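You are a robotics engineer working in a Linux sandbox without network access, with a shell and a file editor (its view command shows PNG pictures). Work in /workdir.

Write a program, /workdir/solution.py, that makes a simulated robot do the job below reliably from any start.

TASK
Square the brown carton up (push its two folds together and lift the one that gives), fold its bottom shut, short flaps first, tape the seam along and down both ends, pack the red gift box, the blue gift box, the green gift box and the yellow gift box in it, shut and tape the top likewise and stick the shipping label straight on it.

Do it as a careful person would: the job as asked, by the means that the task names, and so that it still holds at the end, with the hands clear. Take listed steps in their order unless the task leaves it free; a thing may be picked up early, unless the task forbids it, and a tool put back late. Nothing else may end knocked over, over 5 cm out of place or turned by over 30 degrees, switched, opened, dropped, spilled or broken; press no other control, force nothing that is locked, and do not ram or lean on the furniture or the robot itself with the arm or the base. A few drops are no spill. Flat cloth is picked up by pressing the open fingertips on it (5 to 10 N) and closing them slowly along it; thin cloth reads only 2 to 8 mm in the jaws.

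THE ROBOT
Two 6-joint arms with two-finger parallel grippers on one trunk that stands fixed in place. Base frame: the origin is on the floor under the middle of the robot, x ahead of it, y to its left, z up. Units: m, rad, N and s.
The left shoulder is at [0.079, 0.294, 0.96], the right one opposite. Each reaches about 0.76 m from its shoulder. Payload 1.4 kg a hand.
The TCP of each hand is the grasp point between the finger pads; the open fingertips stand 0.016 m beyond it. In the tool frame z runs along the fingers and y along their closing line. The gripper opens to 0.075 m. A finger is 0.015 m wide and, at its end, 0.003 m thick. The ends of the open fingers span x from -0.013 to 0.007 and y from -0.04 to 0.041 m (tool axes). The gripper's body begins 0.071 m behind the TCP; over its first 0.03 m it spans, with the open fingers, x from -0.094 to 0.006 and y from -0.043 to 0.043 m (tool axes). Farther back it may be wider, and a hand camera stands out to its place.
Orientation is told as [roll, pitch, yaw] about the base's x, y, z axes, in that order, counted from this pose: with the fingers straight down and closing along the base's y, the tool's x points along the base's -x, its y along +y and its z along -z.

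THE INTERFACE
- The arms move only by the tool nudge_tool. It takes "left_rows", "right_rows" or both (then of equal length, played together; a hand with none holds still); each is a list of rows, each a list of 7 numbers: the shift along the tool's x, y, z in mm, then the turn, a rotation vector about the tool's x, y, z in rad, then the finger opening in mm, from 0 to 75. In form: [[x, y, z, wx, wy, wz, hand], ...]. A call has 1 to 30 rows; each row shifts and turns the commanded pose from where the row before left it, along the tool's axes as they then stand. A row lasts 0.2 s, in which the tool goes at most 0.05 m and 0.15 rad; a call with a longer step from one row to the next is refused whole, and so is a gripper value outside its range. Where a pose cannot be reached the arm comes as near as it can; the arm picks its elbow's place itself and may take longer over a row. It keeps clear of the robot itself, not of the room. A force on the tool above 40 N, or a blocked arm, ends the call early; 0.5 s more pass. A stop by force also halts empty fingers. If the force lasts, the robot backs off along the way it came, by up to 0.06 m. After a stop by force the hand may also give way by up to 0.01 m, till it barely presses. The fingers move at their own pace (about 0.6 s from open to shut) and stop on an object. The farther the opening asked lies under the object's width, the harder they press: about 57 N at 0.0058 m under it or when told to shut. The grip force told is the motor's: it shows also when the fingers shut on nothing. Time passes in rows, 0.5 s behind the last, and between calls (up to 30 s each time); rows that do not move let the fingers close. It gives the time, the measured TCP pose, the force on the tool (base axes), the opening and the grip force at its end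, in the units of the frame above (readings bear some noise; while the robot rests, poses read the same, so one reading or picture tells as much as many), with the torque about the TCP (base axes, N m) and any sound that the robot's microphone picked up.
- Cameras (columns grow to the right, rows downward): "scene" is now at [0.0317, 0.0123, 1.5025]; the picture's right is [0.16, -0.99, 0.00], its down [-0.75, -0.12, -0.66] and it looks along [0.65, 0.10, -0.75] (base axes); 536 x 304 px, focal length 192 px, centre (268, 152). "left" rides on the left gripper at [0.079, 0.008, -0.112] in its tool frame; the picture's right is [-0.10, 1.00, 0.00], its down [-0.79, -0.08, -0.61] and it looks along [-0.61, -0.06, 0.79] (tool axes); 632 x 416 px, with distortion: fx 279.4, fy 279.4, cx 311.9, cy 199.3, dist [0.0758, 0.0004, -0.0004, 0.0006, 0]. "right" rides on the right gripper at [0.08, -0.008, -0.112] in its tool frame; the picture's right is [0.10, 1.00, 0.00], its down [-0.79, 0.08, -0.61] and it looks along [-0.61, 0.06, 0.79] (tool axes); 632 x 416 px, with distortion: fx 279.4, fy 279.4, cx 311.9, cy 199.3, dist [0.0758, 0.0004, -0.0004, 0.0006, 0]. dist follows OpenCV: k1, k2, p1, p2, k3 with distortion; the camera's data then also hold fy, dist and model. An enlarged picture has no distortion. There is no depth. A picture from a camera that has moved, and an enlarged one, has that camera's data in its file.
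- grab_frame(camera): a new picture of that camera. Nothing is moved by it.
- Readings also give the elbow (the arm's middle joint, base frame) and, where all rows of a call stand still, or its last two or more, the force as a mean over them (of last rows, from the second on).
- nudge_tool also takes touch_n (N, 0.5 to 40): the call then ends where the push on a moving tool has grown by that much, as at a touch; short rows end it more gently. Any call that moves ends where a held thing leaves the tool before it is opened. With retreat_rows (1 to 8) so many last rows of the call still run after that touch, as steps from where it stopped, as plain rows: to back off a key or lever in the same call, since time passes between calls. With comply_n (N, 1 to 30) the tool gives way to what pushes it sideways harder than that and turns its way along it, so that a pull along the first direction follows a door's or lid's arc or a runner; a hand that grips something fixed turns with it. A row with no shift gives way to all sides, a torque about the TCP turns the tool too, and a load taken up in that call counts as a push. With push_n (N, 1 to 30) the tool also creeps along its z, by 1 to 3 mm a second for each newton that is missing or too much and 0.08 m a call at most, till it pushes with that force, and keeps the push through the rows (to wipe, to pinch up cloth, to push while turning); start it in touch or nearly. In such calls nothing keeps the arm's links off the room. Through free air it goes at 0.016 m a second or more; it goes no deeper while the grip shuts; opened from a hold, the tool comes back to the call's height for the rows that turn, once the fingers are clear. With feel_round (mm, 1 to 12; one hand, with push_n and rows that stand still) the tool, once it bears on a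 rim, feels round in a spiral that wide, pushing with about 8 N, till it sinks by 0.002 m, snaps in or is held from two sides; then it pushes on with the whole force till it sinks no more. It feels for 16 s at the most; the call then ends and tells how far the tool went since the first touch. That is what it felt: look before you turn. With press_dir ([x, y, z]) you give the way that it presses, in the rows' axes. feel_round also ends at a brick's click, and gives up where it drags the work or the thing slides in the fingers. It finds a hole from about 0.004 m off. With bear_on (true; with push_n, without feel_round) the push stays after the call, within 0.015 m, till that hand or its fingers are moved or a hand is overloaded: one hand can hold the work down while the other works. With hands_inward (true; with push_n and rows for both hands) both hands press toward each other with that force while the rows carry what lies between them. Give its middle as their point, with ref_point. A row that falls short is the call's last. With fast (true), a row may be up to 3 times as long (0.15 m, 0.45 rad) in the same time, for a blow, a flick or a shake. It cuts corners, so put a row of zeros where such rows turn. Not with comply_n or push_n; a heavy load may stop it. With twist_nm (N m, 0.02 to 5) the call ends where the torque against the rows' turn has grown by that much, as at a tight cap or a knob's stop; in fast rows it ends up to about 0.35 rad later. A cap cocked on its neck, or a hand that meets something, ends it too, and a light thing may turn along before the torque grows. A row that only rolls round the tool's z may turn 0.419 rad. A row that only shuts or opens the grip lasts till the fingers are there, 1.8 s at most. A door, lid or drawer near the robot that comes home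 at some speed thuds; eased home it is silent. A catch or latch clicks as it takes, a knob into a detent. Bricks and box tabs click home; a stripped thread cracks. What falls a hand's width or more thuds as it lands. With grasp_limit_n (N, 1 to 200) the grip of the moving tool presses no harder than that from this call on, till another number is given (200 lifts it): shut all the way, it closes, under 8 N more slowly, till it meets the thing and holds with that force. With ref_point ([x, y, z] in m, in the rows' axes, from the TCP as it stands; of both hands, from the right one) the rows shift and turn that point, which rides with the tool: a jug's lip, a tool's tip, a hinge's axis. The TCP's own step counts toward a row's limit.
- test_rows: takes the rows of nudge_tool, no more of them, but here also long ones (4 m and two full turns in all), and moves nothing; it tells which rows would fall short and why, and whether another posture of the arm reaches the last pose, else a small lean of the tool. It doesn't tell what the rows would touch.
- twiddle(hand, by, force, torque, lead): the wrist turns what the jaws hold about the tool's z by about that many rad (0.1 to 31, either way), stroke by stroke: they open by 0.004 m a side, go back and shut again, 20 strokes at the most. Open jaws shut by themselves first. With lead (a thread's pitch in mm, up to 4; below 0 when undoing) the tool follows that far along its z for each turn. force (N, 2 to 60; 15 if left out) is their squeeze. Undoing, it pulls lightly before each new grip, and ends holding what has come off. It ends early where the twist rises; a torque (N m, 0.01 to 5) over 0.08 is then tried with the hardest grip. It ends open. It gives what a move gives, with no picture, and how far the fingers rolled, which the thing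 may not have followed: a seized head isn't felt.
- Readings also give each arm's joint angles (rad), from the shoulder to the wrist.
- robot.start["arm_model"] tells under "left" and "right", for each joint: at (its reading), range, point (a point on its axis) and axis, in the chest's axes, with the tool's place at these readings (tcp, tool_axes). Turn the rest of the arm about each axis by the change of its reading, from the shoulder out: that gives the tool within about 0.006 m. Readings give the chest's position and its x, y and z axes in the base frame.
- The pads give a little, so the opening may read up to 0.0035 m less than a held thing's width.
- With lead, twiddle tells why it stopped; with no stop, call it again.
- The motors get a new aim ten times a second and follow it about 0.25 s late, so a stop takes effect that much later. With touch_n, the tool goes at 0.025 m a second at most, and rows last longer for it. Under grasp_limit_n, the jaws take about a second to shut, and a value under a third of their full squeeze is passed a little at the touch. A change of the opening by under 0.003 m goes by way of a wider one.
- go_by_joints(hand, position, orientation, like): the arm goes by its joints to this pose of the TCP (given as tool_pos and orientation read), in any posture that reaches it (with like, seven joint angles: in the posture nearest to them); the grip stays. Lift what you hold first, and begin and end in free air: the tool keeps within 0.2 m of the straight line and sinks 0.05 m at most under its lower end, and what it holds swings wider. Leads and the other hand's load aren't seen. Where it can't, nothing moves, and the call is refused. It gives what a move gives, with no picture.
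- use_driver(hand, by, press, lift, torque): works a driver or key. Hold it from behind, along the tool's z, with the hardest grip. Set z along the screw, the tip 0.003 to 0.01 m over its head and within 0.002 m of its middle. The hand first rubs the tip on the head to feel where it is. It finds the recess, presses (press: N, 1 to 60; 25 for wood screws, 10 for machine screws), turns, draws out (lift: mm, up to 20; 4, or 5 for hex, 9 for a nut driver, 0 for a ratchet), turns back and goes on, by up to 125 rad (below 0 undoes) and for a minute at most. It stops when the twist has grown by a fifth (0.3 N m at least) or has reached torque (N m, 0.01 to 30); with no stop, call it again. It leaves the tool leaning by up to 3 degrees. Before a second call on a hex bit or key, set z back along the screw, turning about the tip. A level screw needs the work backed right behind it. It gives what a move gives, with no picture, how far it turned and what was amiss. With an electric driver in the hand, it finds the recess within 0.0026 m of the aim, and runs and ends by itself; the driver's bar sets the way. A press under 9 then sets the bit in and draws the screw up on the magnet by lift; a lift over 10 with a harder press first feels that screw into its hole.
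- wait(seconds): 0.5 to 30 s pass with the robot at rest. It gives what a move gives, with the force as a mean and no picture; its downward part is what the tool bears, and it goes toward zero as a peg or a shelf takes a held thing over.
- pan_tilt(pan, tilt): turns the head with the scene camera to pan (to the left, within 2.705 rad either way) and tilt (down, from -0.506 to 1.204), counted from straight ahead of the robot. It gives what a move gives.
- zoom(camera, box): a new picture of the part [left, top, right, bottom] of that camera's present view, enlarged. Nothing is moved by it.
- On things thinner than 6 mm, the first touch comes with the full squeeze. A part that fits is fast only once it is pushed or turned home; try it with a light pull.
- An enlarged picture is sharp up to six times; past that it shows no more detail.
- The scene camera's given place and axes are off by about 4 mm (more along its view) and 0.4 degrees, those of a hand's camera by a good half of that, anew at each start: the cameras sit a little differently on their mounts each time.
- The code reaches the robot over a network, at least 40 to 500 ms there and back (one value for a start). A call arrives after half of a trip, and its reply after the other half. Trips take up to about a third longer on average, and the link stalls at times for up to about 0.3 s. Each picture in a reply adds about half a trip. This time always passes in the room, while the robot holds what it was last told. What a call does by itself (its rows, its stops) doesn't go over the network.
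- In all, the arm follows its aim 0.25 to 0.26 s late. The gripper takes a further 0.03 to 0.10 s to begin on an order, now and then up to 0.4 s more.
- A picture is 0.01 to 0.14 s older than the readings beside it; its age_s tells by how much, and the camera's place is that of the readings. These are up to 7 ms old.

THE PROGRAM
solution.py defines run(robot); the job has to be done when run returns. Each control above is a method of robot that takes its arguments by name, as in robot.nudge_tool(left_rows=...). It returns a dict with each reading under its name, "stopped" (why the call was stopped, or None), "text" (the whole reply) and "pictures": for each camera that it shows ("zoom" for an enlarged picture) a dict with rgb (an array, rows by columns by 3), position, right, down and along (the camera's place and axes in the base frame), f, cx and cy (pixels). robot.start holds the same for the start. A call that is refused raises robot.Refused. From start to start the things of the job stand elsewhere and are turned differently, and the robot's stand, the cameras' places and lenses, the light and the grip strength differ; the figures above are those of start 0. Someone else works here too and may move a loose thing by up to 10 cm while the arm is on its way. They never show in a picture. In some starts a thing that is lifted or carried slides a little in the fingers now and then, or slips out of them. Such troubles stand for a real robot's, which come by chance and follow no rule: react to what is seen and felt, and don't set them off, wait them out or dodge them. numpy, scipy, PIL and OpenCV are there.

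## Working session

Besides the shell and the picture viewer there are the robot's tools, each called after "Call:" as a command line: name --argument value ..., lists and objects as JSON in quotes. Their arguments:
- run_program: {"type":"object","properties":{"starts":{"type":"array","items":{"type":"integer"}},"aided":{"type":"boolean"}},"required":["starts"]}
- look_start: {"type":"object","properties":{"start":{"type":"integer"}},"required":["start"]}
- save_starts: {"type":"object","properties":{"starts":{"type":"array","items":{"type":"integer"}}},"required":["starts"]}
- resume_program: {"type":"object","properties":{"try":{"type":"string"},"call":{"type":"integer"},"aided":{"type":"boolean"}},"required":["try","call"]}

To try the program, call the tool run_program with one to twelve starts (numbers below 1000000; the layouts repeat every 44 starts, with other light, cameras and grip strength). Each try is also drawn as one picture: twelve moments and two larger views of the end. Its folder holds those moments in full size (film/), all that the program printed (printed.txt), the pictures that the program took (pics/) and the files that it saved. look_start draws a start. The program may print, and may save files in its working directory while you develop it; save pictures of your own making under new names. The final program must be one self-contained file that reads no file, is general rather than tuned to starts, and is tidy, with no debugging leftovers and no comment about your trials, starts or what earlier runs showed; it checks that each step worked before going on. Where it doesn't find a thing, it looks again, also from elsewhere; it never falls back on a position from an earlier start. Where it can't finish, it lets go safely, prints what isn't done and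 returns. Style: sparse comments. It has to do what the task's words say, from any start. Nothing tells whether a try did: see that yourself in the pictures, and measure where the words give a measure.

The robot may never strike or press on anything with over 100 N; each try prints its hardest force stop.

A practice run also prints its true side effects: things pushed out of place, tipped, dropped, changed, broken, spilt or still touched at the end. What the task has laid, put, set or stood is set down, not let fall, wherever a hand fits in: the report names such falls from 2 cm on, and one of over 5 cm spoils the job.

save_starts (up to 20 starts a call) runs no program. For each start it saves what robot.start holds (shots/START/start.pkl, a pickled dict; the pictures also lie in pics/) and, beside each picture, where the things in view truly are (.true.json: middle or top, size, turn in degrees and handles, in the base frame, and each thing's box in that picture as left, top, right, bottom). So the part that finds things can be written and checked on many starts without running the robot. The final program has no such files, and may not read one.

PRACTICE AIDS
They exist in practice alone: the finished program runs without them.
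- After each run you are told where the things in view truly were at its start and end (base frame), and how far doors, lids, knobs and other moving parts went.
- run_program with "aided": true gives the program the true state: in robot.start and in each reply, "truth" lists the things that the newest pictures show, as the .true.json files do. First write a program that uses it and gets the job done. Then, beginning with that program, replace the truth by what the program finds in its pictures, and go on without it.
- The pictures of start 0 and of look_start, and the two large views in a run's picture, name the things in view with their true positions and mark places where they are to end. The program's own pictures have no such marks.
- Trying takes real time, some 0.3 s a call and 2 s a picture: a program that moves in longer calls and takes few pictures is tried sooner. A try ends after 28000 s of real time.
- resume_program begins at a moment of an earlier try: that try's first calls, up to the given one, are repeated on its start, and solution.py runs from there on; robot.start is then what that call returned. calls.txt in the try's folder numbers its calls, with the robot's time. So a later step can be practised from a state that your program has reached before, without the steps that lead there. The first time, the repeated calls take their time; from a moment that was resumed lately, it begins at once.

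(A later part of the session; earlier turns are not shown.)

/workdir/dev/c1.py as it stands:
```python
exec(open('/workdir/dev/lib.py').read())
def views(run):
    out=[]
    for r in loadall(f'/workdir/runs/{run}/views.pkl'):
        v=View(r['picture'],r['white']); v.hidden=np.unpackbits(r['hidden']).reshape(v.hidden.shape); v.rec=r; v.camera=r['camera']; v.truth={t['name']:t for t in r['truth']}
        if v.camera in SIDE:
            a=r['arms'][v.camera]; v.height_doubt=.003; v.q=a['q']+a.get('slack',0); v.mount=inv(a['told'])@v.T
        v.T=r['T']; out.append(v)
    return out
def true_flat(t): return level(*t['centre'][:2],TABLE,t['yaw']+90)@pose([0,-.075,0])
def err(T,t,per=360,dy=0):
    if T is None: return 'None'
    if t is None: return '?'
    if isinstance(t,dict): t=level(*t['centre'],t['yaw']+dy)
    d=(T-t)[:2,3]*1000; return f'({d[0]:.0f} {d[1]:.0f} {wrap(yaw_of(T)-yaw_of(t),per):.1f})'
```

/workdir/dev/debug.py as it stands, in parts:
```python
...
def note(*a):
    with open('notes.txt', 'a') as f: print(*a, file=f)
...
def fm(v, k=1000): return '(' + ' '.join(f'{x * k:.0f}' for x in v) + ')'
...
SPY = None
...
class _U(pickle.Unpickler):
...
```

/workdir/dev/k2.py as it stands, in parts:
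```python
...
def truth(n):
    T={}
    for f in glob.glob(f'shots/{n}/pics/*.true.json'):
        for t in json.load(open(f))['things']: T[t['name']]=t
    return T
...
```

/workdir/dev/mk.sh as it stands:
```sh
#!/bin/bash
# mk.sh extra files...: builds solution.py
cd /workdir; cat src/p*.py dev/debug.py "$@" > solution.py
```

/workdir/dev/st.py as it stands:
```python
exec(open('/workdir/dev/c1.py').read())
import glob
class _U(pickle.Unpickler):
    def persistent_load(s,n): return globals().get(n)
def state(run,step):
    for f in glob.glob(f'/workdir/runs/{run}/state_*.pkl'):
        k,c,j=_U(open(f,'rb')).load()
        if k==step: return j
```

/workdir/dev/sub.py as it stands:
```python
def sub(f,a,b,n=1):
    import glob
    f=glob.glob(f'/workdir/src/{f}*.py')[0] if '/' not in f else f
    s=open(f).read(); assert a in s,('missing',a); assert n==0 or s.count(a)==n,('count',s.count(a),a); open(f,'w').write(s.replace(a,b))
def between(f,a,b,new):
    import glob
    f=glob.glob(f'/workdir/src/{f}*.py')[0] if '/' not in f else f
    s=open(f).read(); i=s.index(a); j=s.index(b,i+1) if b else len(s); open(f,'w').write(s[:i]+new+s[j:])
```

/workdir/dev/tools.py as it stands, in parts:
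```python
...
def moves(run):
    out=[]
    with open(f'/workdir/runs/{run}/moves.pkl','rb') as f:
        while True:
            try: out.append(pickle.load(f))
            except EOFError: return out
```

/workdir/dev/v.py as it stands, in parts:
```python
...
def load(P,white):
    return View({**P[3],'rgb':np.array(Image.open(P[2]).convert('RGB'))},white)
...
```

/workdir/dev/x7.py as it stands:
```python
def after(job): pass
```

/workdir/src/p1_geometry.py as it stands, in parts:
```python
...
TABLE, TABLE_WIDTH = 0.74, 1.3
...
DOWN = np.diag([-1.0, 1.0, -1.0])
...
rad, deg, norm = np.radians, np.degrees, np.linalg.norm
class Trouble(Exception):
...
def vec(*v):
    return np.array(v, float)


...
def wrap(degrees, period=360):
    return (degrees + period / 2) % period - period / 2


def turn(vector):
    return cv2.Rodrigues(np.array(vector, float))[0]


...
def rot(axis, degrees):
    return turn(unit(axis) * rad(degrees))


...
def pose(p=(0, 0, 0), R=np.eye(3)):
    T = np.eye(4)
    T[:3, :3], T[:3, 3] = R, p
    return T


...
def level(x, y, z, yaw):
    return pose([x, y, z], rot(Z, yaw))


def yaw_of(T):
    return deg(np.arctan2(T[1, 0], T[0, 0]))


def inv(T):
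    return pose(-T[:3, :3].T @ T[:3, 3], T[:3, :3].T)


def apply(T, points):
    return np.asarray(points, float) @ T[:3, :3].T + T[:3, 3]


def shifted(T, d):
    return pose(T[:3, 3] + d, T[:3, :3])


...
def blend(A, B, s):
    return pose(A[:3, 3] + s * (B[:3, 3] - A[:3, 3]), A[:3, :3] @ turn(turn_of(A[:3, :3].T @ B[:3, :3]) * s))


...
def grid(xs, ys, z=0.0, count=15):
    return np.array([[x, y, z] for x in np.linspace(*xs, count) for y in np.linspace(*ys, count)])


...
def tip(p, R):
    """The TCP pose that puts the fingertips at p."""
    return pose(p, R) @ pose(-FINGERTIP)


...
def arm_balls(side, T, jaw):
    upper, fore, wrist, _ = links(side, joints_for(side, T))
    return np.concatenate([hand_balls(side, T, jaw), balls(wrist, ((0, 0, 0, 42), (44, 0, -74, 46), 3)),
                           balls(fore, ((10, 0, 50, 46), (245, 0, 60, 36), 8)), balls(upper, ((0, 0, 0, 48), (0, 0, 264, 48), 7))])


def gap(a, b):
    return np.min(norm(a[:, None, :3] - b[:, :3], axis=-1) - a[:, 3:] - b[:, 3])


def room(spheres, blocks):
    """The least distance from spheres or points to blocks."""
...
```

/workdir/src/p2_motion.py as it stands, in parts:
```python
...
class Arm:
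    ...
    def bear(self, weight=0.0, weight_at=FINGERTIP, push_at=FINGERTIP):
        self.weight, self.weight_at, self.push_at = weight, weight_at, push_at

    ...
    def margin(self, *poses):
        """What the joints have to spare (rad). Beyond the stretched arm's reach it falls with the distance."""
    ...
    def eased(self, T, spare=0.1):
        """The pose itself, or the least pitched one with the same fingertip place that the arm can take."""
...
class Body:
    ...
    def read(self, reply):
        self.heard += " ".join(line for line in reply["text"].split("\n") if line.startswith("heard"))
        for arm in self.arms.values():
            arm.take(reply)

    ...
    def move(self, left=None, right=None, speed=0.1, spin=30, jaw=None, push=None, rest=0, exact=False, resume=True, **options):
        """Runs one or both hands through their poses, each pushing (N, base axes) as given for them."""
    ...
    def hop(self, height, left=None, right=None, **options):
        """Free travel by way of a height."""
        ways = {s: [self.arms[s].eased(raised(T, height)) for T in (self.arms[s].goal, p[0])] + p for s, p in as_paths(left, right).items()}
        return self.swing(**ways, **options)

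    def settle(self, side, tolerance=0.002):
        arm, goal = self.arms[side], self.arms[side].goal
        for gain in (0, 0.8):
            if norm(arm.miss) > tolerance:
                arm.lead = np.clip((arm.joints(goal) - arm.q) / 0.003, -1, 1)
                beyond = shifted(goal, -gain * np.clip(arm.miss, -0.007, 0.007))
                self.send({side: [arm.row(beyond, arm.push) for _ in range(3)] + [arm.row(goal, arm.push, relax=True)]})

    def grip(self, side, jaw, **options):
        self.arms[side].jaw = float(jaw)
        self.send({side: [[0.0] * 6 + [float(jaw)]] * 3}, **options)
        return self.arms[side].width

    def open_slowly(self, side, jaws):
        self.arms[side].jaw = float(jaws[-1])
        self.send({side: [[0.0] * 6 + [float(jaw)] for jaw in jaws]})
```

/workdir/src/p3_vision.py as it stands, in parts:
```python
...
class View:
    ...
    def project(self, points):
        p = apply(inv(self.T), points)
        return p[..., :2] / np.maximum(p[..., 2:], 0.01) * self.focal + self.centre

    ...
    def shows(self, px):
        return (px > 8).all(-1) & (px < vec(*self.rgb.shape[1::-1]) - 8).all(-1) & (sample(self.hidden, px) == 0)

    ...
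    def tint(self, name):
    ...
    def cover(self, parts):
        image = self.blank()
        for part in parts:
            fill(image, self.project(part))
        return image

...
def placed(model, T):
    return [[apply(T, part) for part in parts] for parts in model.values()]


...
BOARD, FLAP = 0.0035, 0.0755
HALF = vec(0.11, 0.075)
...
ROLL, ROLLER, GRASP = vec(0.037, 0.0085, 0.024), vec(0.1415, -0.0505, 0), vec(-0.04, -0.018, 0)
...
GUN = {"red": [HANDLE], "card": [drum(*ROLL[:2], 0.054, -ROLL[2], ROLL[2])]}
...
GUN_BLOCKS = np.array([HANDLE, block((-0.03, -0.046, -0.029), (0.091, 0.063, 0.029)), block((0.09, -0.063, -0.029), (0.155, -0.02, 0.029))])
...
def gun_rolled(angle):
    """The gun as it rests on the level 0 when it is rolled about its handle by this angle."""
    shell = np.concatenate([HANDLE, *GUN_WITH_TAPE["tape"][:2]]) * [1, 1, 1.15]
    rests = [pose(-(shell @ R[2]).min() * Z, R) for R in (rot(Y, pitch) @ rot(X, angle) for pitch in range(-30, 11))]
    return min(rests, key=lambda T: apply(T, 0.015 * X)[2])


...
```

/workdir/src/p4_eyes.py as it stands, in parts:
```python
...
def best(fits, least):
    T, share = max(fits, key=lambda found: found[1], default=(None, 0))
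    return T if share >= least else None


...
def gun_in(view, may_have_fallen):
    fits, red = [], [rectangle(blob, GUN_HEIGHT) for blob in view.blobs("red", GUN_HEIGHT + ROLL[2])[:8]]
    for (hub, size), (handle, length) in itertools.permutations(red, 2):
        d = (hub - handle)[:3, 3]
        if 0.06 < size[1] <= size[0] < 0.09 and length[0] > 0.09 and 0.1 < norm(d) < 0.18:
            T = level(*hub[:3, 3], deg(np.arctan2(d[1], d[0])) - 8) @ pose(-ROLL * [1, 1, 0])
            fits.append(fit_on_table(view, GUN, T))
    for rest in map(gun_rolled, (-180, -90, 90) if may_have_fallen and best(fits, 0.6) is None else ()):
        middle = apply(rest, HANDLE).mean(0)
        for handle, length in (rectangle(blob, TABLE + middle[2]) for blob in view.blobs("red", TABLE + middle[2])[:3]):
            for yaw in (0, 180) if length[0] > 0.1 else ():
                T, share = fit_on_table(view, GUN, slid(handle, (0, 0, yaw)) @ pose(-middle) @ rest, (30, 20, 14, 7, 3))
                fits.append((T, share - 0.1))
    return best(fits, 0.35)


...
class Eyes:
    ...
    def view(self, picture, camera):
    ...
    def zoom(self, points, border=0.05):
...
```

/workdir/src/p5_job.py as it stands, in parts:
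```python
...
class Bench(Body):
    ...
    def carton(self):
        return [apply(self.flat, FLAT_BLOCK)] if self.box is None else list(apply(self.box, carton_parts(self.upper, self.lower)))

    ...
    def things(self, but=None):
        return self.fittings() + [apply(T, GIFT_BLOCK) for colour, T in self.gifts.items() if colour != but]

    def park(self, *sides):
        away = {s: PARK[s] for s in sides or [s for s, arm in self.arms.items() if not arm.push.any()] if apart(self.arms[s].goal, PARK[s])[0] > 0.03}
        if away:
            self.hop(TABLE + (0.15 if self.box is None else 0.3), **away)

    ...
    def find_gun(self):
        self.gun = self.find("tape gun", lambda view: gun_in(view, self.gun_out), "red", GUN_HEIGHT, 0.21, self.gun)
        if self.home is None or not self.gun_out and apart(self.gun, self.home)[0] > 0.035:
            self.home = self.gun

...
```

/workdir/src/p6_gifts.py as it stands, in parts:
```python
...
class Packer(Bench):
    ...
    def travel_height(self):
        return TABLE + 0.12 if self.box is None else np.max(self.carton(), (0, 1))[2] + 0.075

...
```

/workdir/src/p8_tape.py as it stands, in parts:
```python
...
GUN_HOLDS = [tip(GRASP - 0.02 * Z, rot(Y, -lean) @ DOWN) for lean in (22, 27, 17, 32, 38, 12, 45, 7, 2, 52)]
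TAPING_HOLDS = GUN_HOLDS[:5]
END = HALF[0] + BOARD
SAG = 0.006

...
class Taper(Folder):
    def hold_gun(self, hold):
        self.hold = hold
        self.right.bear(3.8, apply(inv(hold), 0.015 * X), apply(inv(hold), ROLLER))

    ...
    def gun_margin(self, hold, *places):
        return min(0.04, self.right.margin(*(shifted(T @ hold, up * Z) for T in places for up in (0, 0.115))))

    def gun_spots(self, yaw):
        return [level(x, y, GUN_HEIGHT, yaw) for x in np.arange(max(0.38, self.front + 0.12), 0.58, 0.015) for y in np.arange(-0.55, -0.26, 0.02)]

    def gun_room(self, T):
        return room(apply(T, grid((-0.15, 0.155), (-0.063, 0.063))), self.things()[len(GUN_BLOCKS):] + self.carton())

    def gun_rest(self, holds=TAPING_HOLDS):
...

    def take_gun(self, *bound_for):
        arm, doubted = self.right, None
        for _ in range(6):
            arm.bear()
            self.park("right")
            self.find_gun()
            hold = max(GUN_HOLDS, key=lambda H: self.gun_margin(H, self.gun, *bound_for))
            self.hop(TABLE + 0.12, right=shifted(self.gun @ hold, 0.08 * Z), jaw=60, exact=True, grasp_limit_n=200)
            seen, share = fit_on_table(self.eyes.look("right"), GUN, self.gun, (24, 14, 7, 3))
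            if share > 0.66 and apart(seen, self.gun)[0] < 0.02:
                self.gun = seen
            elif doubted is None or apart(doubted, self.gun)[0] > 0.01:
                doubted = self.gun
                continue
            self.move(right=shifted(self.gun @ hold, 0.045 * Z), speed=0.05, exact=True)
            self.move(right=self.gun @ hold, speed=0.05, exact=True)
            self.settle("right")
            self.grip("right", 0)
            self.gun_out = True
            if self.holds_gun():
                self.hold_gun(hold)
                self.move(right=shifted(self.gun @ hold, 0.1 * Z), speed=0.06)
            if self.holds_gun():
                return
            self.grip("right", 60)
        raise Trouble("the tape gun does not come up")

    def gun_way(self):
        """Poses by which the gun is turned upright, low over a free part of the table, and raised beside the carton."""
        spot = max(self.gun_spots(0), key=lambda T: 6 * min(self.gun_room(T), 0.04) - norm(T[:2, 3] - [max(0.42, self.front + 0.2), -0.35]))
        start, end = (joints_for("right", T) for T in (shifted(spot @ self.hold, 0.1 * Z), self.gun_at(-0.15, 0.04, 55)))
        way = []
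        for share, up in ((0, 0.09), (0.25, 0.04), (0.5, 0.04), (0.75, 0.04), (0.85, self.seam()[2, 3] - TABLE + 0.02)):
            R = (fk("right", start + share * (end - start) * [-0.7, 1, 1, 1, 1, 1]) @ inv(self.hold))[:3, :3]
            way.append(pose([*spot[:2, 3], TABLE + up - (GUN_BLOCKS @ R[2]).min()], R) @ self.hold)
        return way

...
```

View /tmp/a.png

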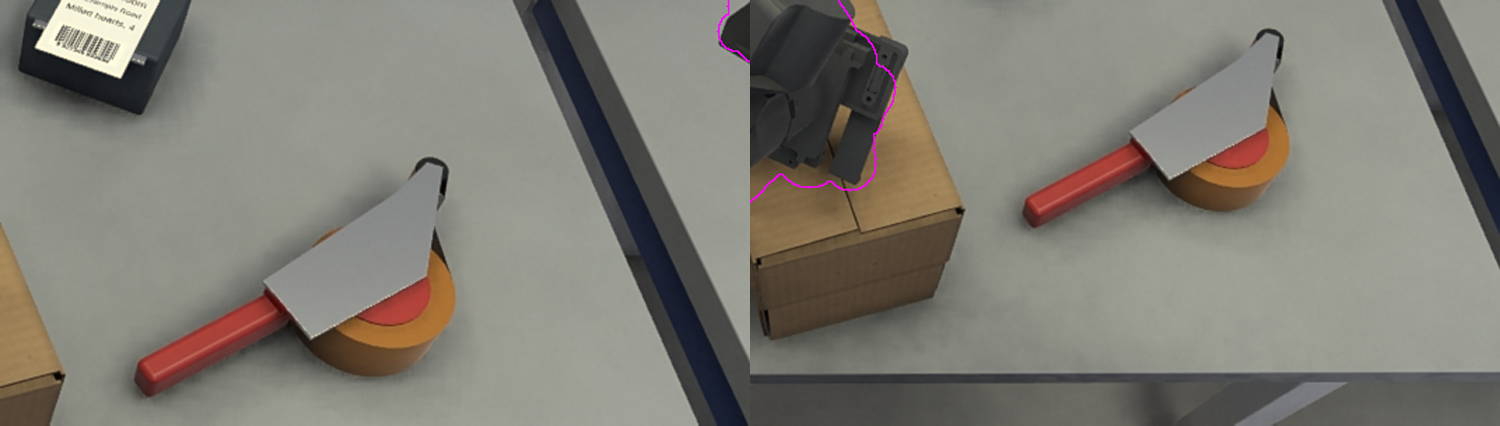

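```bash
cd /workdir && cat dev/sub.py && cat > /tmp/e.py <<'E'
exec(open('/workdir/dev/sub.py').read())
sub('p4','''(-180, -90, 90) if may_have_fallen and best(fits, 0.6) is None else ()):''','''(-180, -90, 90) if may_have_fallen and best(fits, 0.35) is None else ()):''')
sub('p4','''                fits.append((T, share - 0.1))
''','''                on_roll = np.sum(view.tint("card") & view.cover(placed(GUN, T)[1])) > 0.2 * view.cover(placed(GUN, T)[1]).sum()
                if on_roll and view.shows(view.project(apply(T, GUN_BLOCKS[:2]))).all():
                    fits.append((T, share - 0.1))
''')
sub('p8_','''END = HALF[0] + BOARD
''','''ROLLING_HOLDS = [pose(GRASP - 0.018 * X, rot(X, tilt)) @ tip(-0.01 * Z, rot(Y, -lean) @ rot(Z, flip) @ DOWN)
                 for lean in (15, 0, 30, -15, -30) for flip in (0, 180) for tilt in range(0, 360, 10)]
END = HALF[0] + BOARD
''')
sub('p8_','''        return room(apply(T, grid((-0.15, 0.155), (-0.063, 0.063))), self.things()[len(GUN_BLOCKS):] + self.carton())
''','''        return room(apply(T, grid((-0.15, 0.155), (-0.063, 0.063))), self.beside_gun())

    def open_spot(self):
        return max(self.gun_spots(0), key=lambda T: 6 * min(self.gun_room(T), 0.04) - norm(T[:2, 3] - [max(0.42, self.front + 0.2), -0.35]))
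''')
sub('p8_','''    def gun_room(self, T):''','''    def beside_gun(self):
        return self.things()[len(GUN_BLOCKS):] + self.carton()

    def gun_room(self, T):''')
sub('p8_','''        spot = max(self.gun_spots(0), key=lambda T: 6 * min(self.gun_room(T), 0.04) - norm(T[:2, 3] - [max(0.42, self.front + 0.2), -0.35]))
        start, end =''','''        spot = self.open_spot()
        start, end =''')
sub('p8_','''    def take_gun(self, *bound_for):
        arm, doubted = self.right, None
        for _ in range(6):
            arm.bear()
            self.park("right")
            self.find_gun()
''','''    def righting_way(self):
        """The hand's poses that roll a fallen gun by up to a quarter turn toward upright, else bring it into the open as it lies."""
        lie, spot = wrap(deg(np.arctan2(*self.gun[2, 1:3])) + 45) - 45, level(*self.open_spot()[:2, 3], TABLE, 0)
        here, others, left = level(*self.gun[:2, 3], TABLE, yaw_of(self.gun)), self.beside_gun(), arm_balls("left", self.left.at, 75)

        def free(hand):
            spheres = arm_balls("right", hand, 46)
            return self.right.margin(hand) > 0.03 and min(spheres @ [0, 0, 1, -1]) > TABLE and min(room(spheres, others), gap(spheres, left)) > 0.008

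        for angle, aside in itertools.product(np.sign(lie) * vec(90, 80, *((65, 50) if abs(lie) < 135 else ()), 0), (-0.06, -0.12, 0)):
            way = [blend(here, shifted(spot, aside * Y), s) @ gun_rolled(lie - s * angle) for s in np.linspace(0, 1, 7)]
            way = [self.gun, *(shifted(T, 0.025 * Z) for T in way), way[-1]]
            for hold in ROLLING_HOLDS:
                if all(free(T @ hold) for T in way):
                    return hold, [T @ hold for T in way]
        raise Trouble("the tape gun has fallen where the hand cannot right it")

    def right_gun(self):
        hold, way = self.righting_way()
        off = lambda hand: self.right.eased(shifted(hand @ pose(-0.035 * Z), 0.01 * Z), 0)
        self.hop(self.travel_height(), right=off(way[0]), jaw=46, exact=True, grasp_limit_n=200)
        self.settle("right")
        self.move(right=way[0], speed=0.03, exact=True)
        if self.grip("right", 0) > 15:
            self.hold_gun(hold)
            self.move(right=way[1:-1], speed=0.05, spin=20)
            self.move(right=way[-1], speed=0.02)
            self.right.bear()
            self.move(right=way[-1], exact=True)
            self.gun = way[-1] @ inv(hold)
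        self.open_slowly("right", (26, 30, 34, 38, 42, 46))
        self.move(right=off(self.right.goal), speed=0.04)

    def take_gun(self, *bound_for):
        arm, doubted = self.right, None
        for _ in range(9):
            arm.bear()
            self.park("right")
            self.find_gun()
            if self.gun[2, 2] < 0.7:
                self.right_gun()
                continue
''')
E
python3 /tmp/e.py; grep -n "== 7\|#22[0-9] \|#21[0-9] " runs/065_start35/notes.txt | cut -c1-150; cat dev/lib.py | head -20
cat > dev/c28.py <<'E'
exec(open('/workdir/dev/st.py').read())
import time
j=state('065_start35',7)
for lie in (-180,-90,90):
  for x,y,yaw in ((.426,-.339,-63),(.42,-.41,0),(.5,-.3,20),(.4,-.45,70),(.38,-.35,-120),(.4,-.4,170),(.55,-.45,-30)):
    j.gun=level(x,y,TABLE,yaw)@gun_rolled(lie); t=time.time()
    try:
        h,w=j.righting_way(); G=w[-1]@inv(h)
        print(lie,x,y,yaw,'->',round(deg(np.arctan2(*G[2,1:3]))),G[:2,3].round(2),'tilt',round(deg(np.arccos(-w[0][2,2]))),round(deg(np.arccos(-w[-1][2,2]))),f'{time.time()-t:.1f}s')
    except Trouble as e: print(lie,x,y,yaw,'none',f'{time.time()-t:.1f}s')
E
python3 dev/c28.py
```

```text
def sub(f,a,b,n=1):
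    import glob
    f=glob.glob(f'/workdir/src/{f}*.py')[0] if '/' not in f else f
    s=open(f).read(); assert a in s,('missing',a); assert n==0 or s.count(a)==n,('count',s.count(a),a); open(f,'w').write(s.replace(a,b))
def between(f,a,b,new):
    import glob
    f=glob.glob(f'/workdir/src/{f}*.py')[0] if '/' not in f else f
    s=open(f).read(); i=s.index(a); j=s.index(b,i+1) if b else len(s); open(f,'w').write(s[:i]+new+s[j:])
164:== 7 tape the bottom @209 429s
166: #211 take_gun:1582 r(499 -388 824) e(-6 3 -5) F(1 -0 -0) w60 B(390 -6 861) y16 t180 w89 b[90 90 88 90]
167: #213 take_gun:1589 r(502 -392 792) e(-2 3 -3) F(2 -0 -1) w60 B(390 -6 861) y16 t180 w89 b[90 90 88 90]
168: #214 take_gun:1590 r(501 -394 747) e(-4 2 -3) F(0 0 -1) w60 B(390 -6 861) y16 t180 w89 b[90 90 88 90]
169: #215 take_gun:1591 r(501 -394 748) e(-3 2 -2) F(2 0 -0) w60 B(390 -6 861) y16 t180 w89 b[90 90 88 90]
170: #216 take_gun:1591 r(503 -394 749) e(-1 1 -1) F(2 -1 0) w60 B(390 -6 861) y16 t180 w89 b[90 90 88 90]
171: #217 take_gun:1592 r(504 -394 750) e(-1 1 -1) F(1 0 0) w22 B(390 -6 861) y16 t180 w89 b[90 90 88 90]
172: #218 take_gun:1596 r(687 -413 865) e(-1 1 -5) F(-1 -0 -7) w22 B(390 -6 861) y16 t180 w89 b[90 90 88 90]
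174: #222 tape_seam:1807 r(510 -420 864) e(5 1 6) F(0 1 -1) w0 B(390 -6 861) y16 t180 w89 b[90 90 86 89]
175: #224 park:946 r(346 -359 1165) e(1 1 0) F(1 -1 -1) w0 B(390 -6 861) y16 t180 w89 b[90 90 87 89]
import glob,pickle,json,os,sys
for _f in sorted(glob.glob('/workdir/src/p*.py')): exec(compile(open(_f).read(),_f,'exec'))
np.set_printoptions(precision=4, suppress=True, linewidth=170)
def stack(ims,cols):
    h=max(i.shape[0] for i in ims); w=max(i.shape[1] for i in ims); rows=(len(ims)+cols-1)//cols
    M=np.zeros((rows*h,cols*w,3),np.uint8)
    for k,i in enumerate(ims): M[k//cols*h:k//cols*h+i.shape[0],k%cols*w:k%cols*w+i.shape[1]]=i
    return M
def loadall(f):
    out=[]
    with open(f,'rb') as h:
        while True:
            try: out.append(pickle.load(h))
            except EOFError: return out
def truth0(n):
    T={}
    for f in glob.glob(f'/workdir/shots/{n}/pics/*.true.json'):
        for t in json.load(open(f))['things']: T[t['name']]=t
    return T
def draw(v,parts=None,k=1,text=None,hid=True):
-180 0.426 -0.339 -63 -> -90 [ 0.44 -0.41] tilt 33 69 0.3s
-180 0.42 -0.41 0 -> -90 [ 0.44 -0.41] tilt 42 61 0.3s
-180 0.5 -0.3 20 -> -90 [ 0.44 -0.41] tilt 42 61 0.3s
-180 0.4 -0.45 70 -> -90 [ 0.44 -0.41] tilt 42 61 0.3s
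-180 0.38 -0.35 -120 -> -90 [ 0.44 -0.35] tilt 25 78 1.1s
-180 0.4 -0.4 170 -> -90 [ 0.44 -0.41] tilt 40 53 0.3s
-180 0.55 -0.45 -30 -> -90 [ 0.44 -0.41] tilt 42 61 0.3s
-90 0.426 -0.339 -63 -> -10 [ 0.44 -0.41] tilt 47 53 1.7s
-90 0.42 -0.41 0 -> 0 [ 0.44 -0.41] tilt 86 18 0.3s
-90 0.5 -0.3 20 -> 0 [ 0.44 -0.41] tilt 69 33 0.3s
-90 0.4 -0.45 70 -> 0 [ 0.44 -0.41] tilt 69 33 0.3s
-90 0.38 -0.35 -120 -> -25 [ 0.44 -0.35] tilt 37 29 3.7s
-90 0.4 -0.4 170 none 4.7s
-90 0.55 -0.45 -30 -> 0 [ 0.44 -0.41] tilt 69 33 0.3s
90 0.426 -0.339 -63 -> 25 [ 0.44 -0.41] tilt 30 49 2.2s
90 0.42 -0.41 0 -> 25 [ 0.44 -0.41] tilt 30 49 2.1s
90 0.5 -0.3 20 -> 25 [ 0.44 -0.41] tilt 30 49 2.0s
90 0.4 -0.45 70 -> 25 [ 0.44 -0.41] tilt 30 49 2.6s
90 0.38 -0.35 -120 -> 25 [ 0.44 -0.41] tilt 13 55 2.1s
90 0.4 -0.4 170 none 3.7s
90 0.55 -0.45 -30 -> 25 [ 0.44 -0.41] tilt 30 49 1.7s
```

```bash
cd /workdir && cat > /tmp/e.py <<'E'
exec(open('/workdir/dev/sub.py').read())
between('p8_','''    def righting_way(self):''','''    def right_gun(self):''','''    def righting_way(self):
        """A hold and the hand's poses that bring a fallen gun into the open, rolled and headed better by up to a quarter turn."""
        lie, yaw = wrap(deg(np.arctan2(*self.gun[2, 1:3])) + 45) - 45, yaw_of(self.gun)
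        here, there = level(*self.gun[:2, 3], TABLE, yaw), level(*self.open_spot()[:2, 3], TABLE, yaw - np.clip(yaw, -90, 90))
        others, left = self.beside_gun(), arm_balls("left", self.left.at, 75)

        def free(hand):
            spheres = arm_balls("right", hand, 46)
            return min(spheres @ [0, 0, 1, -1]) > TABLE and self.right.margin(hand) > 0.03 and min(room(spheres, others), gap(spheres, left)) > 0.008

        for most, aside in itertools.product((90, 80, 0) if lie < -135 else (90, 80, 65, 50, 0), (-0.06, -0.12, 0)):
            way = [blend(here, shifted(there, aside * Y), s) @ gun_rolled(lie - s * np.clip(lie, -most, most)) for s in np.linspace(0, 1, 7)]
            way = [self.gun, *(shifted(T, 0.025 * Z) for T in way), way[-1]]
            for hold in sorted(ROLLING_HOLDS, key=lambda H: max((T @ H)[2, 2] for T in way))[:100]:
                if all(free(T @ hold) for T in way):
                    return hold, [T @ hold for T in way]
        raise Trouble("the tape gun lies where the hand cannot take it")

''')
sub('p8_','''            self.gun = way[-1] @ inv(hold)
''','''            self.gun, self.gun_out = way[-1] @ inv(hold), True
''')
sub('p8_','''            if self.gun[2, 2] < 0.7:
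                self.right_gun()
                continue
            hold = max(GUN_HOLDS, key=lambda H: self.gun_margin(H, self.gun, *bound_for))
''','''            if self.gun[2, 2] < 0.7 or all(self.gun_margin(H, self.gun) < -0.05 for H in GUN_HOLDS):
                self.right_gun()
                continue
            hold = max(GUN_HOLDS, key=lambda H: self.gun_margin(H, self.gun, *bound_for))
''')
E
python3 /tmp/e.py; sed -i 's/for lie in (-180,-90,90)/for lie in (-180,-90,90,0)/; s/(.55,-.45,-30))/(.55,-.45,-30),(.3,-.4,10))/' dev/c28.py; python3 dev/c28.py
cat > dev/c29.py <<'E'
exec(open('/workdir/dev/st.py').read())
n=0
for d in sorted(glob.glob('runs/'+sys.argv[1])):
    for v in views(d[5:]):
        g=v.truth.get('red tape gun')
        if v.camera=='scene' and 300<v.focal[0]<1000 and v.rec['by'].startswith(('find:','<gen','pics')):
            T=gun_in(v,True); n+=1
            if T is not None and T[2,2]<.9 or T is not None and g and g['tilt']>20:
                ok=g and norm(T[:2,3]-g['centre'][:2])<.02 and abs(deg(np.arccos(T[2,2]))-g['tilt'])<15
                print(d[5:],v.rec['call'],'ok' if ok else 'FALSE',end='; ')
print(n)
E
timeout 550 python3 dev/c29.py '065_start3*' | cut -c1-1200
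```

```text
-180 0.426 -0.339 -63 -> -90 [ 0.44 -0.41] tilt 33 69 0.3s
-180 0.42 -0.41 0 -> -90 [ 0.44 -0.41] tilt 42 48 0.3s
-180 0.5 -0.3 20 -> -90 [ 0.44 -0.41] tilt 42 48 0.2s
-180 0.4 -0.45 70 -> -90 [ 0.44 -0.41] tilt 42 48 0.2s
-180 0.38 -0.35 -120 -> -90 [ 0.44 -0.41] tilt 41 54 0.3s
-180 0.4 -0.4 170 -> -180 [ 0.44 -0.41] tilt 0 0 0.9s
-180 0.55 -0.45 -30 -> -90 [ 0.44 -0.41] tilt 42 61 0.3s
-180 0.3 -0.4 10 -> -180 [ 0.44 -0.41] tilt 15 15 0.7s
-90 0.426 -0.339 -63 -> -10 [ 0.44 -0.41] tilt 47 53 0.9s
-90 0.42 -0.41 0 -> 0 [ 0.44 -0.41] tilt 53 40 0.3s
-90 0.5 -0.3 20 -> 0 [ 0.44 -0.41] tilt 53 40 0.3s
-90 0.4 -0.45 70 -> 0 [ 0.44 -0.41] tilt 53 40 0.3s
-90 0.38 -0.35 -120 -> -10 [ 0.44 -0.35] tilt 37 46 0.9s
-90 0.4 -0.4 170 -> 0 [ 0.44 -0.41] tilt 63 36 0.3s
-90 0.55 -0.45 -30 -> 0 [ 0.44 -0.41] tilt 61 42 0.3s
-90 0.3 -0.4 10 -> -10 [ 0.44 -0.41] tilt 71 26 0.5s
90 0.426 -0.339 -63 -> 25 [ 0.44 -0.41] tilt 21 45 1.1s
90 0.42 -0.41 0 -> 25 [ 0.44 -0.41] tilt 21 45 1.0s
90 0.5 -0.3 20 -> 25 [ 0.44 -0.41] tilt 21 45 0.9s
90 0.4 -0.45 70 -> 25 [ 0.44 -0.41] tilt 21 45 1.4s
90 0.38 -0.35 -120 -> 40 [ 0.44 -0.41] tilt 21 31 1.6s
90 0.4 -0.4 170 -> 25 [ 0.44 -0.41] tilt 21 45 0.9s
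90 0.55 -0.45 -30 -> 25 [ 0.44 -0.41] tilt 21 45 0.8s
90 0.3 -0.4 10 -> 25 [ 0.44 -0.41] tilt 21 45 0.8s
0 0.426 -0.339 -63 -> 0 [ 0.44 -0.41] tilt 0 0 0.3s
0 0.42 -0.41 0 -> 0 [ 0.44 -0.41] tilt 0 0 0.3s
0 0.5 -0.3 20 -> 0 [ 0.44 -0.41] tilt 0 0 0.3s
0 0.4 -0.45 70 -> 0 [ 0.44 -0.41] tilt 0 0 0.3s
0 0.38 -0.35 -120 -> 0 [ 0.44 -0.41] tilt 0 0 0.3s
0 0.4 -0.4 170 -> 0 [ 0.44 -0.41] tilt 0 0 0.3s
0 0.55 -0.45 -30 -> 0 [ 0.44 -0.41] tilt 0 0 0.3s
0 0.3 -0.4 10 -> 0 [ 0.44 -0.41] tilt 10 10 0.3s
065_start35 225 ok; 065_start35 228 ok; 065_start35 229 ok; 065_start35 233 ok; 065_start35 234 ok; 065_start35 240 ok; 065_start35 242 ok; 065_start35 270 ok; 065_start35 273 ok; 065_start35 274 ok; 065_start35 278 ok; 065_start35 279 ok; 065_start35 284 ok; 065_start35 286 ok; 065_start35 314 ok; 065_start35 317 ok; 065_start35 318 ok; 065_start35 322 ok; 065_start35 323 ok; 065_start35 328 ok; 065_start35 330 ok; 90
```

```bash
cd /workdir && cat > dev/x13.py <<'E'
_ls=load_state
def load_state(start):
    import glob
    for f in glob.glob('/workdir/runs/065_start35/state_*.pkl'):
        k,c,job=_U(open(f,'rb')).load()
        if k==7: break
    SPY.calls=224
    with open('/workdir/runs/065_start35/moves.pkl','rb') as h:
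        while (m:=pickle.load(h))['call']<224: pass
    for s,a in job.arms.items(): a.__dict__.update(m['arms'][s])
    job.gun_out=True
    return k,job
UPTO=9
_rg=Taper.right_gun
def rg(job):
    def tell(w):
        job.eyes.zoom(job.gun[:3,3],.21); g=SPY.truth.get('red tape gun')
        note('  ## gun',w,fm(job.gun[:3,3]),round(yaw_of(job.gun)),round(deg(np.arctan2(*job.gun[2,1:3]))),g and (fm(g['centre']),g['yaw'],g['tilt']))
    tell('before'); _rg(job); tell('after')
Taper.right_gun=rg
E
bash dev/mk.sh dev/x7.py dev/x13.py
```

```text
(no output)
```

Call:
resume_program --try "065_start35" --call 224 --aided true

```text
start 35: the program ran to its end; ended at 1313 s after 379 calls; force stops 0; side effects: none; picture: runs/066_start35/film.png
truly, at the start (base frame, m): brown carton middle [0.421, 0.143, 0.742], turned -66.0 degrees; red gift box middle [0.371, 0.348, 0.756], turned -81.0 degrees; brown carton inside top [0.385, 0.127, 0.818], turned -66.0 degrees; blue gift box middle [0.349, 0.538, 0.756], turned 120.0 degrees; green gift box middle [0.628, 0.299, 0.756], turned 117.0 degrees; yellow gift box middle [0.476, 0.515, 0.756], turned -149.0 degrees; shipping label middle [0.686, -0.191, 0.815], turned -117.0 degrees; brown carton front bottom flap middle [0.345, 0.109, 0.742], turned to 0.0 degrees (shut 90.0, open 0.0); brown carton left bottom flap middle [0.334, 0.142, 0.748], turned to 0.0 degrees (shut 90.0, open 0.0); brown carton back bottom flap middle [0.405, -0.028, 0.751], turned to 0.0 degrees (shut 90.0, open 0.0); brown carton left wall middle [0.407, 0.175, 0.748], turned to 2.0 degrees (shut 90.0, open 0.0); brown carton back wall middle [0.482, 0.006, 0.751], turned to 178.0 degrees (shut 90.0, open 0.0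); brown carton left top flap middle [0.48, 0.207, 0.748], turned to 0.0 degrees (shut 90.0, open 0.0); brown carton front top flap middle [0.498, 0.177, 0.742], turned to 0.0 degrees (shut 90.0, open 0.0); brown carton back top flap middle [0.559, 0.04, 0.751], turned to 0.0 degrees (shut 90.0, open 0.0); red tape gun middle [0.438, -0.276, 0.769], turned 5.0 degrees
truly, at the end (base frame, m): brown carton middle [0.36, 0.078, 0.861], turned -175.0 degrees; red gift box middle [0.371, 0.348, 0.756], turned -81.0 degrees; brown carton inside top [0.367, 0.002, 0.901], turned -175.0 degrees; blue gift box middle [0.349, 0.538, 0.756], turned 120.0 degrees; green gift box middle [0.538, 0.43, 0.756], turned 29.0 degrees; yellow gift box middle [0.476, 0.515, 0.756], turned -149.0 degrees; shipping label middle [0.686, -0.191, 0.815], turned -117.0 degrees; brown carton back bottom flap middle [0.372, -0.045, 0.93], turned to 53.0 degrees (shut 90.0, open 0.0); brown carton front bottom flap middle [0.363, 0.048, 0.93], turned to 52.5 degrees (shut 90.0, open 0.0); brown carton back wall middle [0.374, -0.075, 0.861], turned to 89.9 degrees (shut 90.0, open 0.0); brown carton right bottom flap middle [0.294, -0.005, 0.905], turned to 87.3 degrees (shut 90.0, open 0.0)
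truly, parts that move: brown carton front bottom flap turns from 90 (shut) to 0 (open) degrees: 0 at the start, -0.2 to 89.6 on the way, 52.5 at the end; brown carton left bottom flap turns from 90 (shut) to 0 (open) degrees: 0 at the start, 0 to 132.4 on the way, 87.3 at the end; brown carton back bottom flap turns from 90 (shut) to 0 (open) degrees: 0 at the start, 0 to 90.3 on the way, 53 at the end; brown carton left wall turns from 90 (shut) to 0 (open) degrees: 2 at the start, 2 to 135 on the way, 90.1 at the end; brown carton back wall turns from 90 (shut) to 0 (open) degrees: 178 at the start, 45 to 178 on the way, 89.9 at the end; brown carton left top flap turns from 90 (shut) to 0 (open) degrees: 0 at the start, 0 to 0 on the way, 0 at the end; brown carton front top flap turns from 90 (shut) to 0 (open) degrees: 0 at the start, -0.5 to 3.6 on the way, 0.9 at the end; brown carton back top flap turns from 90 (shut) to 0 (open) degrees: 0 at the start, -0.9 to 2.5 on the way, 1.1 at the end
Could not tape the bottom: the tape gun does not come up.
Could not tape the bottom: the tape gun does not come up.
Could not tape the bottom: the tape gun does not come up.
GAVE UP at 7
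```

```bash
cd /workdir && head -42 runs/066_start35/notes.txt | sed 's/ B(.*\]//' | cut -c1-150
```

```text
== 7 tape the bottom @224 459s
   found tape gun (428 -340 768) -62
  ## gun before (428 -340 768) -62 -180 None
 #227 right_gun:1623 r(422 -268 790) e(0 -1 -8) F(0 -0 -1) w46
 #228 right_gun:1624 r(424 -267 795) e(1 -1 -3) F(0 -1 0) w46
 #229 right_gun:1624 r(420 -268 797) e(-2 -1 -2) F(-0 0 -1) w46
 #230 right_gun:1625 r(408 -282 757) e(-4 1 -2) F(1 2 0) w46
 #231 right_gun:1626 r(407 -282 759) e(-4 1 0) F(1 0 2) w23
 #233 right_gun:1628 r(558 -413 901) e(4 -3 -10) F(-2 3 -3) w23
 #234 right_gun:1629 r(556 -413 890) e(2 -3 3) F(-2 1 0) w22
 #235 right_gun:1631 r(382 -401 785) e(0 0 6) F(1 -1 2) w22
 #236 right_gun:1633 r(382 -401 786) e(0 0 6) F(-0 -0 0) w46
 #237 right_gun:1634 r(369 -432 800) e(2 -2 -2) F(-0 3 1) w46
  ## gun after (440 -410 788) 0 -90 ('(447 -336 767)', 31.0, 176)
 #239 park:961 r(344 -361 1163) e(-2 -1 -1) F(-0 -2 2) w46
   found tape gun (449 -338 768) 28
  ## gun before (449 -338 768) 28 -180 None
 #242 right_gun:1623 r(382 -334 794) e(-8 -2 -2) F(0 -1 0) w46
 #243 right_gun:1624 r(388 -332 794) e(-2 -0 -1) F(0 0 -0) w46
 #244 right_gun:1624 r(391 -331 797) e(1 1 1) F(2 1 0) w46
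 #245 right_gun:1625 r(389 -359 773) e(-3 -4 13) F(-3 1 4) w46
 #246 right_gun:1626 r(387 -366 784) e(-6 -11 24) F(-2 1 8) w0
 #247 right_gun:1633 r(389 -357 771) e(-4 -2 11) F(-1 1 3) w46
 #248 right_gun:1634 r(390 -332 795) e(0 -0 -1) F(0 -0 -1) w46
  ## gun after (449 -338 768) 28 -180 ('(459 -348 767)', 33.0, 176)
 #250 park:961 r(345 -361 1161) e(-1 -1 -4) F(1 0 2) w46
   found tape gun (462 -349 768) 31
  ## gun before (462 -349 768) 31 -180 None
 #253 right_gun:1623 r(399 -348 793) e(-4 -2 -3) F(-0 -0 -1) w46
 #254 right_gun:1624 r(402 -347 797) e(-1 -1 1) F(0 0 1) w46
 #255 right_gun:1625 r(404 -374 773) e(-2 -5 13) F(-1 2 4) w47
 #256 right_gun:1626 r(405 -371 771) e(-0 -2 11) F(-2 0 3) w0
 #257 right_gun:1633 r(407 -370 770) e(1 -1 10) F(-0 0 2) w46
 #258 right_gun:1634 r(403 -346 794) e(1 -1 -2) F(-0 0 -2) w46
  ## gun after (462 -349 768) 31 -180 ('(476 -364 769)', 57.0, 180)
 #260 park:961 r(344 -360 1162) e(-2 0 -3) F(1 -0 2) w46
   found tape gun (480 -366 768) 57
  ## gun before (480 -366 768) 57 -180 None
 #263 right_gun:1623 r(420 -391 792) e(-4 -2 -4) F(-1 -0 -0) w46
 #264 right_gun:1624 r(425 -390 795) e(0 -1 -1) F(-0 0 0) w46
 #265 right_gun:1625 r(443 -413 774) e(5 -5 14) F(-2 2 6) w46
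 #266 right_gun:1626 r(445 -419 783) e(7 -11 23) F(-2 0 8) w4
```

```bash
cd /workdir && cat > /tmp/e.py <<'E'
exec(open('/workdir/dev/sub.py').read())
between('p8_','ROLLING_HOLDS =','END = HALF','''ROLLING_HOLDS = [pose(GRASP - 0.02 * X, rot(X, face)) @ tip(-0.012 * Z, rot(Y, -lean) @ rot(Z, flip) @ DOWN)
                 for lean, flip in ((22, 0), (10, 0), (35, 0), (0, 0), (0, 180), (-20, 180), (20, 180)) for face in (0, 90, 180, 270)]
''')
sub('p8_','''(90, 80, 0) if lie < -135 else (90, 80, 65, 50, 0), (-0.06, -0.12, 0)):''','''(*range(90, 70 if lie < -135 else 45, -5), 0), (0, -0.06, -0.12)):''')
sub('p8_','''            for hold in sorted(ROLLING_HOLDS, key=lambda H: max((T @ H)[2, 2] for T in way))[:100]:
                if all(''','''            for hold in ROLLING_HOLDS:
                if (self.gun @ hold)[2, 2] < -0.5 and all(''')
sub('p8_','arm_balls("right", hand, 46)','arm_balls("right", hand, 50)')
sub('p8_','right=off(way[0]), jaw=46','right=off(way[0]), jaw=60')
sub('p8_','(26, 30, 34, 38, 42, 46)','(26, 30, 34, 38, 44, 50)')
E
python3 /tmp/e.py; python3 dev/c28.py
```

```text
-180 0.426 -0.339 -63 -> -180 [ 0.44 -0.35] tilt 22 22 0.9s
-180 0.42 -0.41 0 -> -180 [ 0.44 -0.35] tilt 22 22 0.8s
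-180 0.5 -0.3 20 -> -180 [ 0.44 -0.35] tilt 22 22 0.8s
-180 0.4 -0.45 70 -> -180 [ 0.44 -0.35] tilt 22 22 0.8s
-180 0.38 -0.35 -120 -> -100 [ 0.44 -0.35] tilt 0 81 0.5s
-180 0.4 -0.4 170 -> -180 [ 0.44 -0.35] tilt 0 0 0.6s
-180 0.55 -0.45 -30 -> -180 [ 0.44 -0.35] tilt 22 22 0.8s
-180 0.3 -0.4 10 none 0.5s
-90 0.426 -0.339 -63 -> -20 [ 0.44 -0.35] tilt 43 76 0.9s
-90 0.42 -0.41 0 -> -20 [ 0.44 -0.35] tilt 43 76 0.8s
-90 0.5 -0.3 20 -> -20 [ 0.44 -0.35] tilt 43 76 0.8s
-90 0.4 -0.45 70 -> -25 [ 0.44 -0.35] tilt 31 69 0.8s
-90 0.38 -0.35 -120 none 1.1s
-90 0.4 -0.4 170 -> -90 [ 0.44 -0.35] tilt 1 1 0.8s
-90 0.55 -0.45 -30 -> -20 [ 0.44 -0.35] tilt 43 76 0.8s
-90 0.3 -0.4 10 -> -30 [ 0.44 -0.41] tilt 21 61 0.8s
90 0.426 -0.339 -63 -> 90 [ 0.44 -0.35] tilt 29 29 1.6s
90 0.42 -0.41 0 -> 90 [ 0.44 -0.35] tilt 29 29 1.5s
90 0.5 -0.3 20 -> 90 [ 0.44 -0.35] tilt 29 29 1.5s
90 0.4 -0.45 70 -> 90 [ 0.44 -0.35] tilt 29 29 1.7s
90 0.38 -0.35 -120 -> 90 [ 0.44 -0.35] tilt 7 7 1.2s
90 0.4 -0.4 170 -> 90 [ 0.44 -0.35] tilt 7 7 1.2s
90 0.55 -0.45 -30 -> 90 [ 0.44 -0.35] tilt 29 29 1.6s
90 0.3 -0.4 10 none 0.7s
0 0.426 -0.339 -63 -> 0 [ 0.44 -0.35] tilt 22 22 0.3s
0 0.42 -0.41 0 -> 0 [ 0.44 -0.35] tilt 22 22 0.3s
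0 0.5 -0.3 20 -> 0 [ 0.44 -0.35] tilt 22 22 0.3s
0 0.4 -0.45 70 -> 0 [ 0.44 -0.35] tilt 22 22 0.3s
0 0.38 -0.35 -120 -> 0 [ 0.44 -0.35] tilt 0 0 0.3s
0 0.4 -0.4 170 -> 0 [ 0.44 -0.35] tilt 0 0 0.3s
0 0.55 -0.45 -30 -> 0 [ 0.44 -0.35] tilt 22 22 0.3s
0 0.3 -0.4 10 -> 0 [ 0.44 -0.47] tilt 22 22 0.4s
```

```bash
cd /workdir && cat > /tmp/t.py <<'E'
exec(open('/workdir/dev/st.py').read())
j=state('065_start35',7)
for name,face,ang in (('back->-95',180,-95),('back->-100',180,-100),('back->+100',180,-260),('-90->-20',90,-20),('90->30',270,30),('90->40',270,40)):
  for yaw in (-45,-30,-15,0,15,30):
    o=[]
    for lean,flip in ((22,0),(0,0),(-20,0),(0,180),(20,180)):
        H=pose(GRASP - 0.02 * X, rot(X, face)) @ tip(-0.012 * Z, rot(Y, -lean) @ rot(Z, flip) @ DOWN)
        T=level(.44,-.39,TABLE,yaw)@gun_rolled(ang)@H; s=arm_balls('right',T,50)
        o.append(f'{j.right.margin(T):5.2f}/{(min(s@[0,0,1,-1])-TABLE)*1000:3.0f}')
    print(name,yaw,' '.join(o))
E
python3 /tmp/t.py
```

```text
back->-95 -45 -0.79/-20  0.13/ -0  0.17/ 12 -0.31/-18 -1.04/-32
back->-95 -30 -0.76/-20  0.08/ -9 -0.21/  9  0.12/-41 -1.00/-37
back->-95 -15 -0.90/-36 -0.45/-15 -0.63/  6 -0.16/-45 -0.37/-67
back->-95 0 -0.80/-41 -0.87/-15 -0.93/  8 -0.45/-45 -0.41/-68
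back->-95 15 -1.16/-40 -1.03/ -8 -0.97/ 12 -0.87/-45 -0.65/-69
back->-95 30 -1.16/-27 -1.06/ -1 -1.00/ 12 -1.00/-34 -1.06/-66
back->-100 -45 -0.65/-12  0.22/ 10  0.23/ 15 -0.45/ -9 -0.95/-25
back->-100 -30 -0.40/-12  0.12/ 10  0.02/ 15 -0.09/-14 -0.72/-25
back->-100 -15 -0.06/-25 -0.18/  4 -0.42/ 15  0.05/-27  0.05/-55
back->-100 0 -0.54/-26 -0.61/  1 -0.85/ 15 -0.30/-29 -0.22/-55
back->-100 15 -0.92/-26 -0.95/  4 -0.91/ 15 -0.64/-29 -0.50/-56
back->-100 30 -1.09/-17 -1.00/ 10 -0.94/ 15 -0.94/-23 -1.00/-56
back->+100 -45 -0.90/-37 -0.91/-19 -0.92/-13 -0.89/-40 -0.49/-52
back->+100 -30 -0.42/-38 -0.85/-28 -0.89/-17 -0.43/-40 -0.14/-52
back->+100 -15  0.17/-30 -0.38/-28 -0.82/-24 -0.10/-39  0.14/-48
back->+100 0  0.16/-20  0.21/-20 -0.41/-24 -0.01/-34 -0.47/-25
back->+100 15 -0.29/-20  0.18/-15  0.15/-17 -0.76/-17 -0.70/-25
back->+100 30 -0.61/-20  0.09/-15  0.20/-13 -0.42/-17 -0.88/-25
-90->-20 -45 -0.12/  2  0.29/  3  0.36/  4 -0.72/  3 -0.61/ -9
-90->-20 -30  0.22/  2  0.30/  3  0.11/  4 -0.43/  3 -0.62/ -9
-90->-20 -15  0.19/  2  0.14/  3 -0.34/  4  0.11/  3 -0.29/ -9
-90->-20 0  0.08/  2 -0.35/  3 -0.74/  4 -0.10/  1  0.22/-17
-90->-20 15 -0.47/  2 -0.77/  3 -0.80/  4 -0.47/ -0 -0.20/-20
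-90->-20 30 -0.84/  2 -0.84/  3 -0.84/  4 -0.82/  3 -0.65/-22
90->30 -45  0.02/ -4 -0.39/ -3 -0.69/ -3 -0.14/ -3  0.15/ -4
90->30 -30  0.50/ -4 -0.02/ -3 -0.62/ -3  0.01/ -3 -0.10/ -4
90->30 -15  0.43/ -4  0.40/ -3 -0.17/ -3 -0.29/ -3 -0.70/ -4
90->30 0  0.34/ -4  0.52/ -3  0.21/ -3 -0.81/ -3 -0.66/ -4
90->30 15  0.30/ -4  0.49/ -3  0.53/ -3 -0.65/ -3 -0.15/ -4
90->30 30  0.08/ -4  0.44/ -3  0.52/ -3 -0.12/ -3 -0.23/ -4
90->40 -45  0.31/ -3 -0.06/ -2 -0.57/ -2  0.10/ -2  0.12/ -4
90->40 -30  0.59/ -3  0.25/ -2 -0.21/ -2 -0.13/ -2 -0.25/ -4
90->40 -15  0.45/ -3  0.62/ -2  0.06/ -2 -0.47/ -2 -0.81/ -4
90->40 0  0.34/ -3  0.59/ -2  0.38/ -2 -0.95/ -2 -0.72/ -4
90->40 15  0.30/ -3  0.49/ -2  0.69/ -2 -0.65/ -2 -0.26/ -4
90->40 30  0.34/ -3  0.47/ -2  0.68/ -2 -0.18/ -2  0.06/ -4
```

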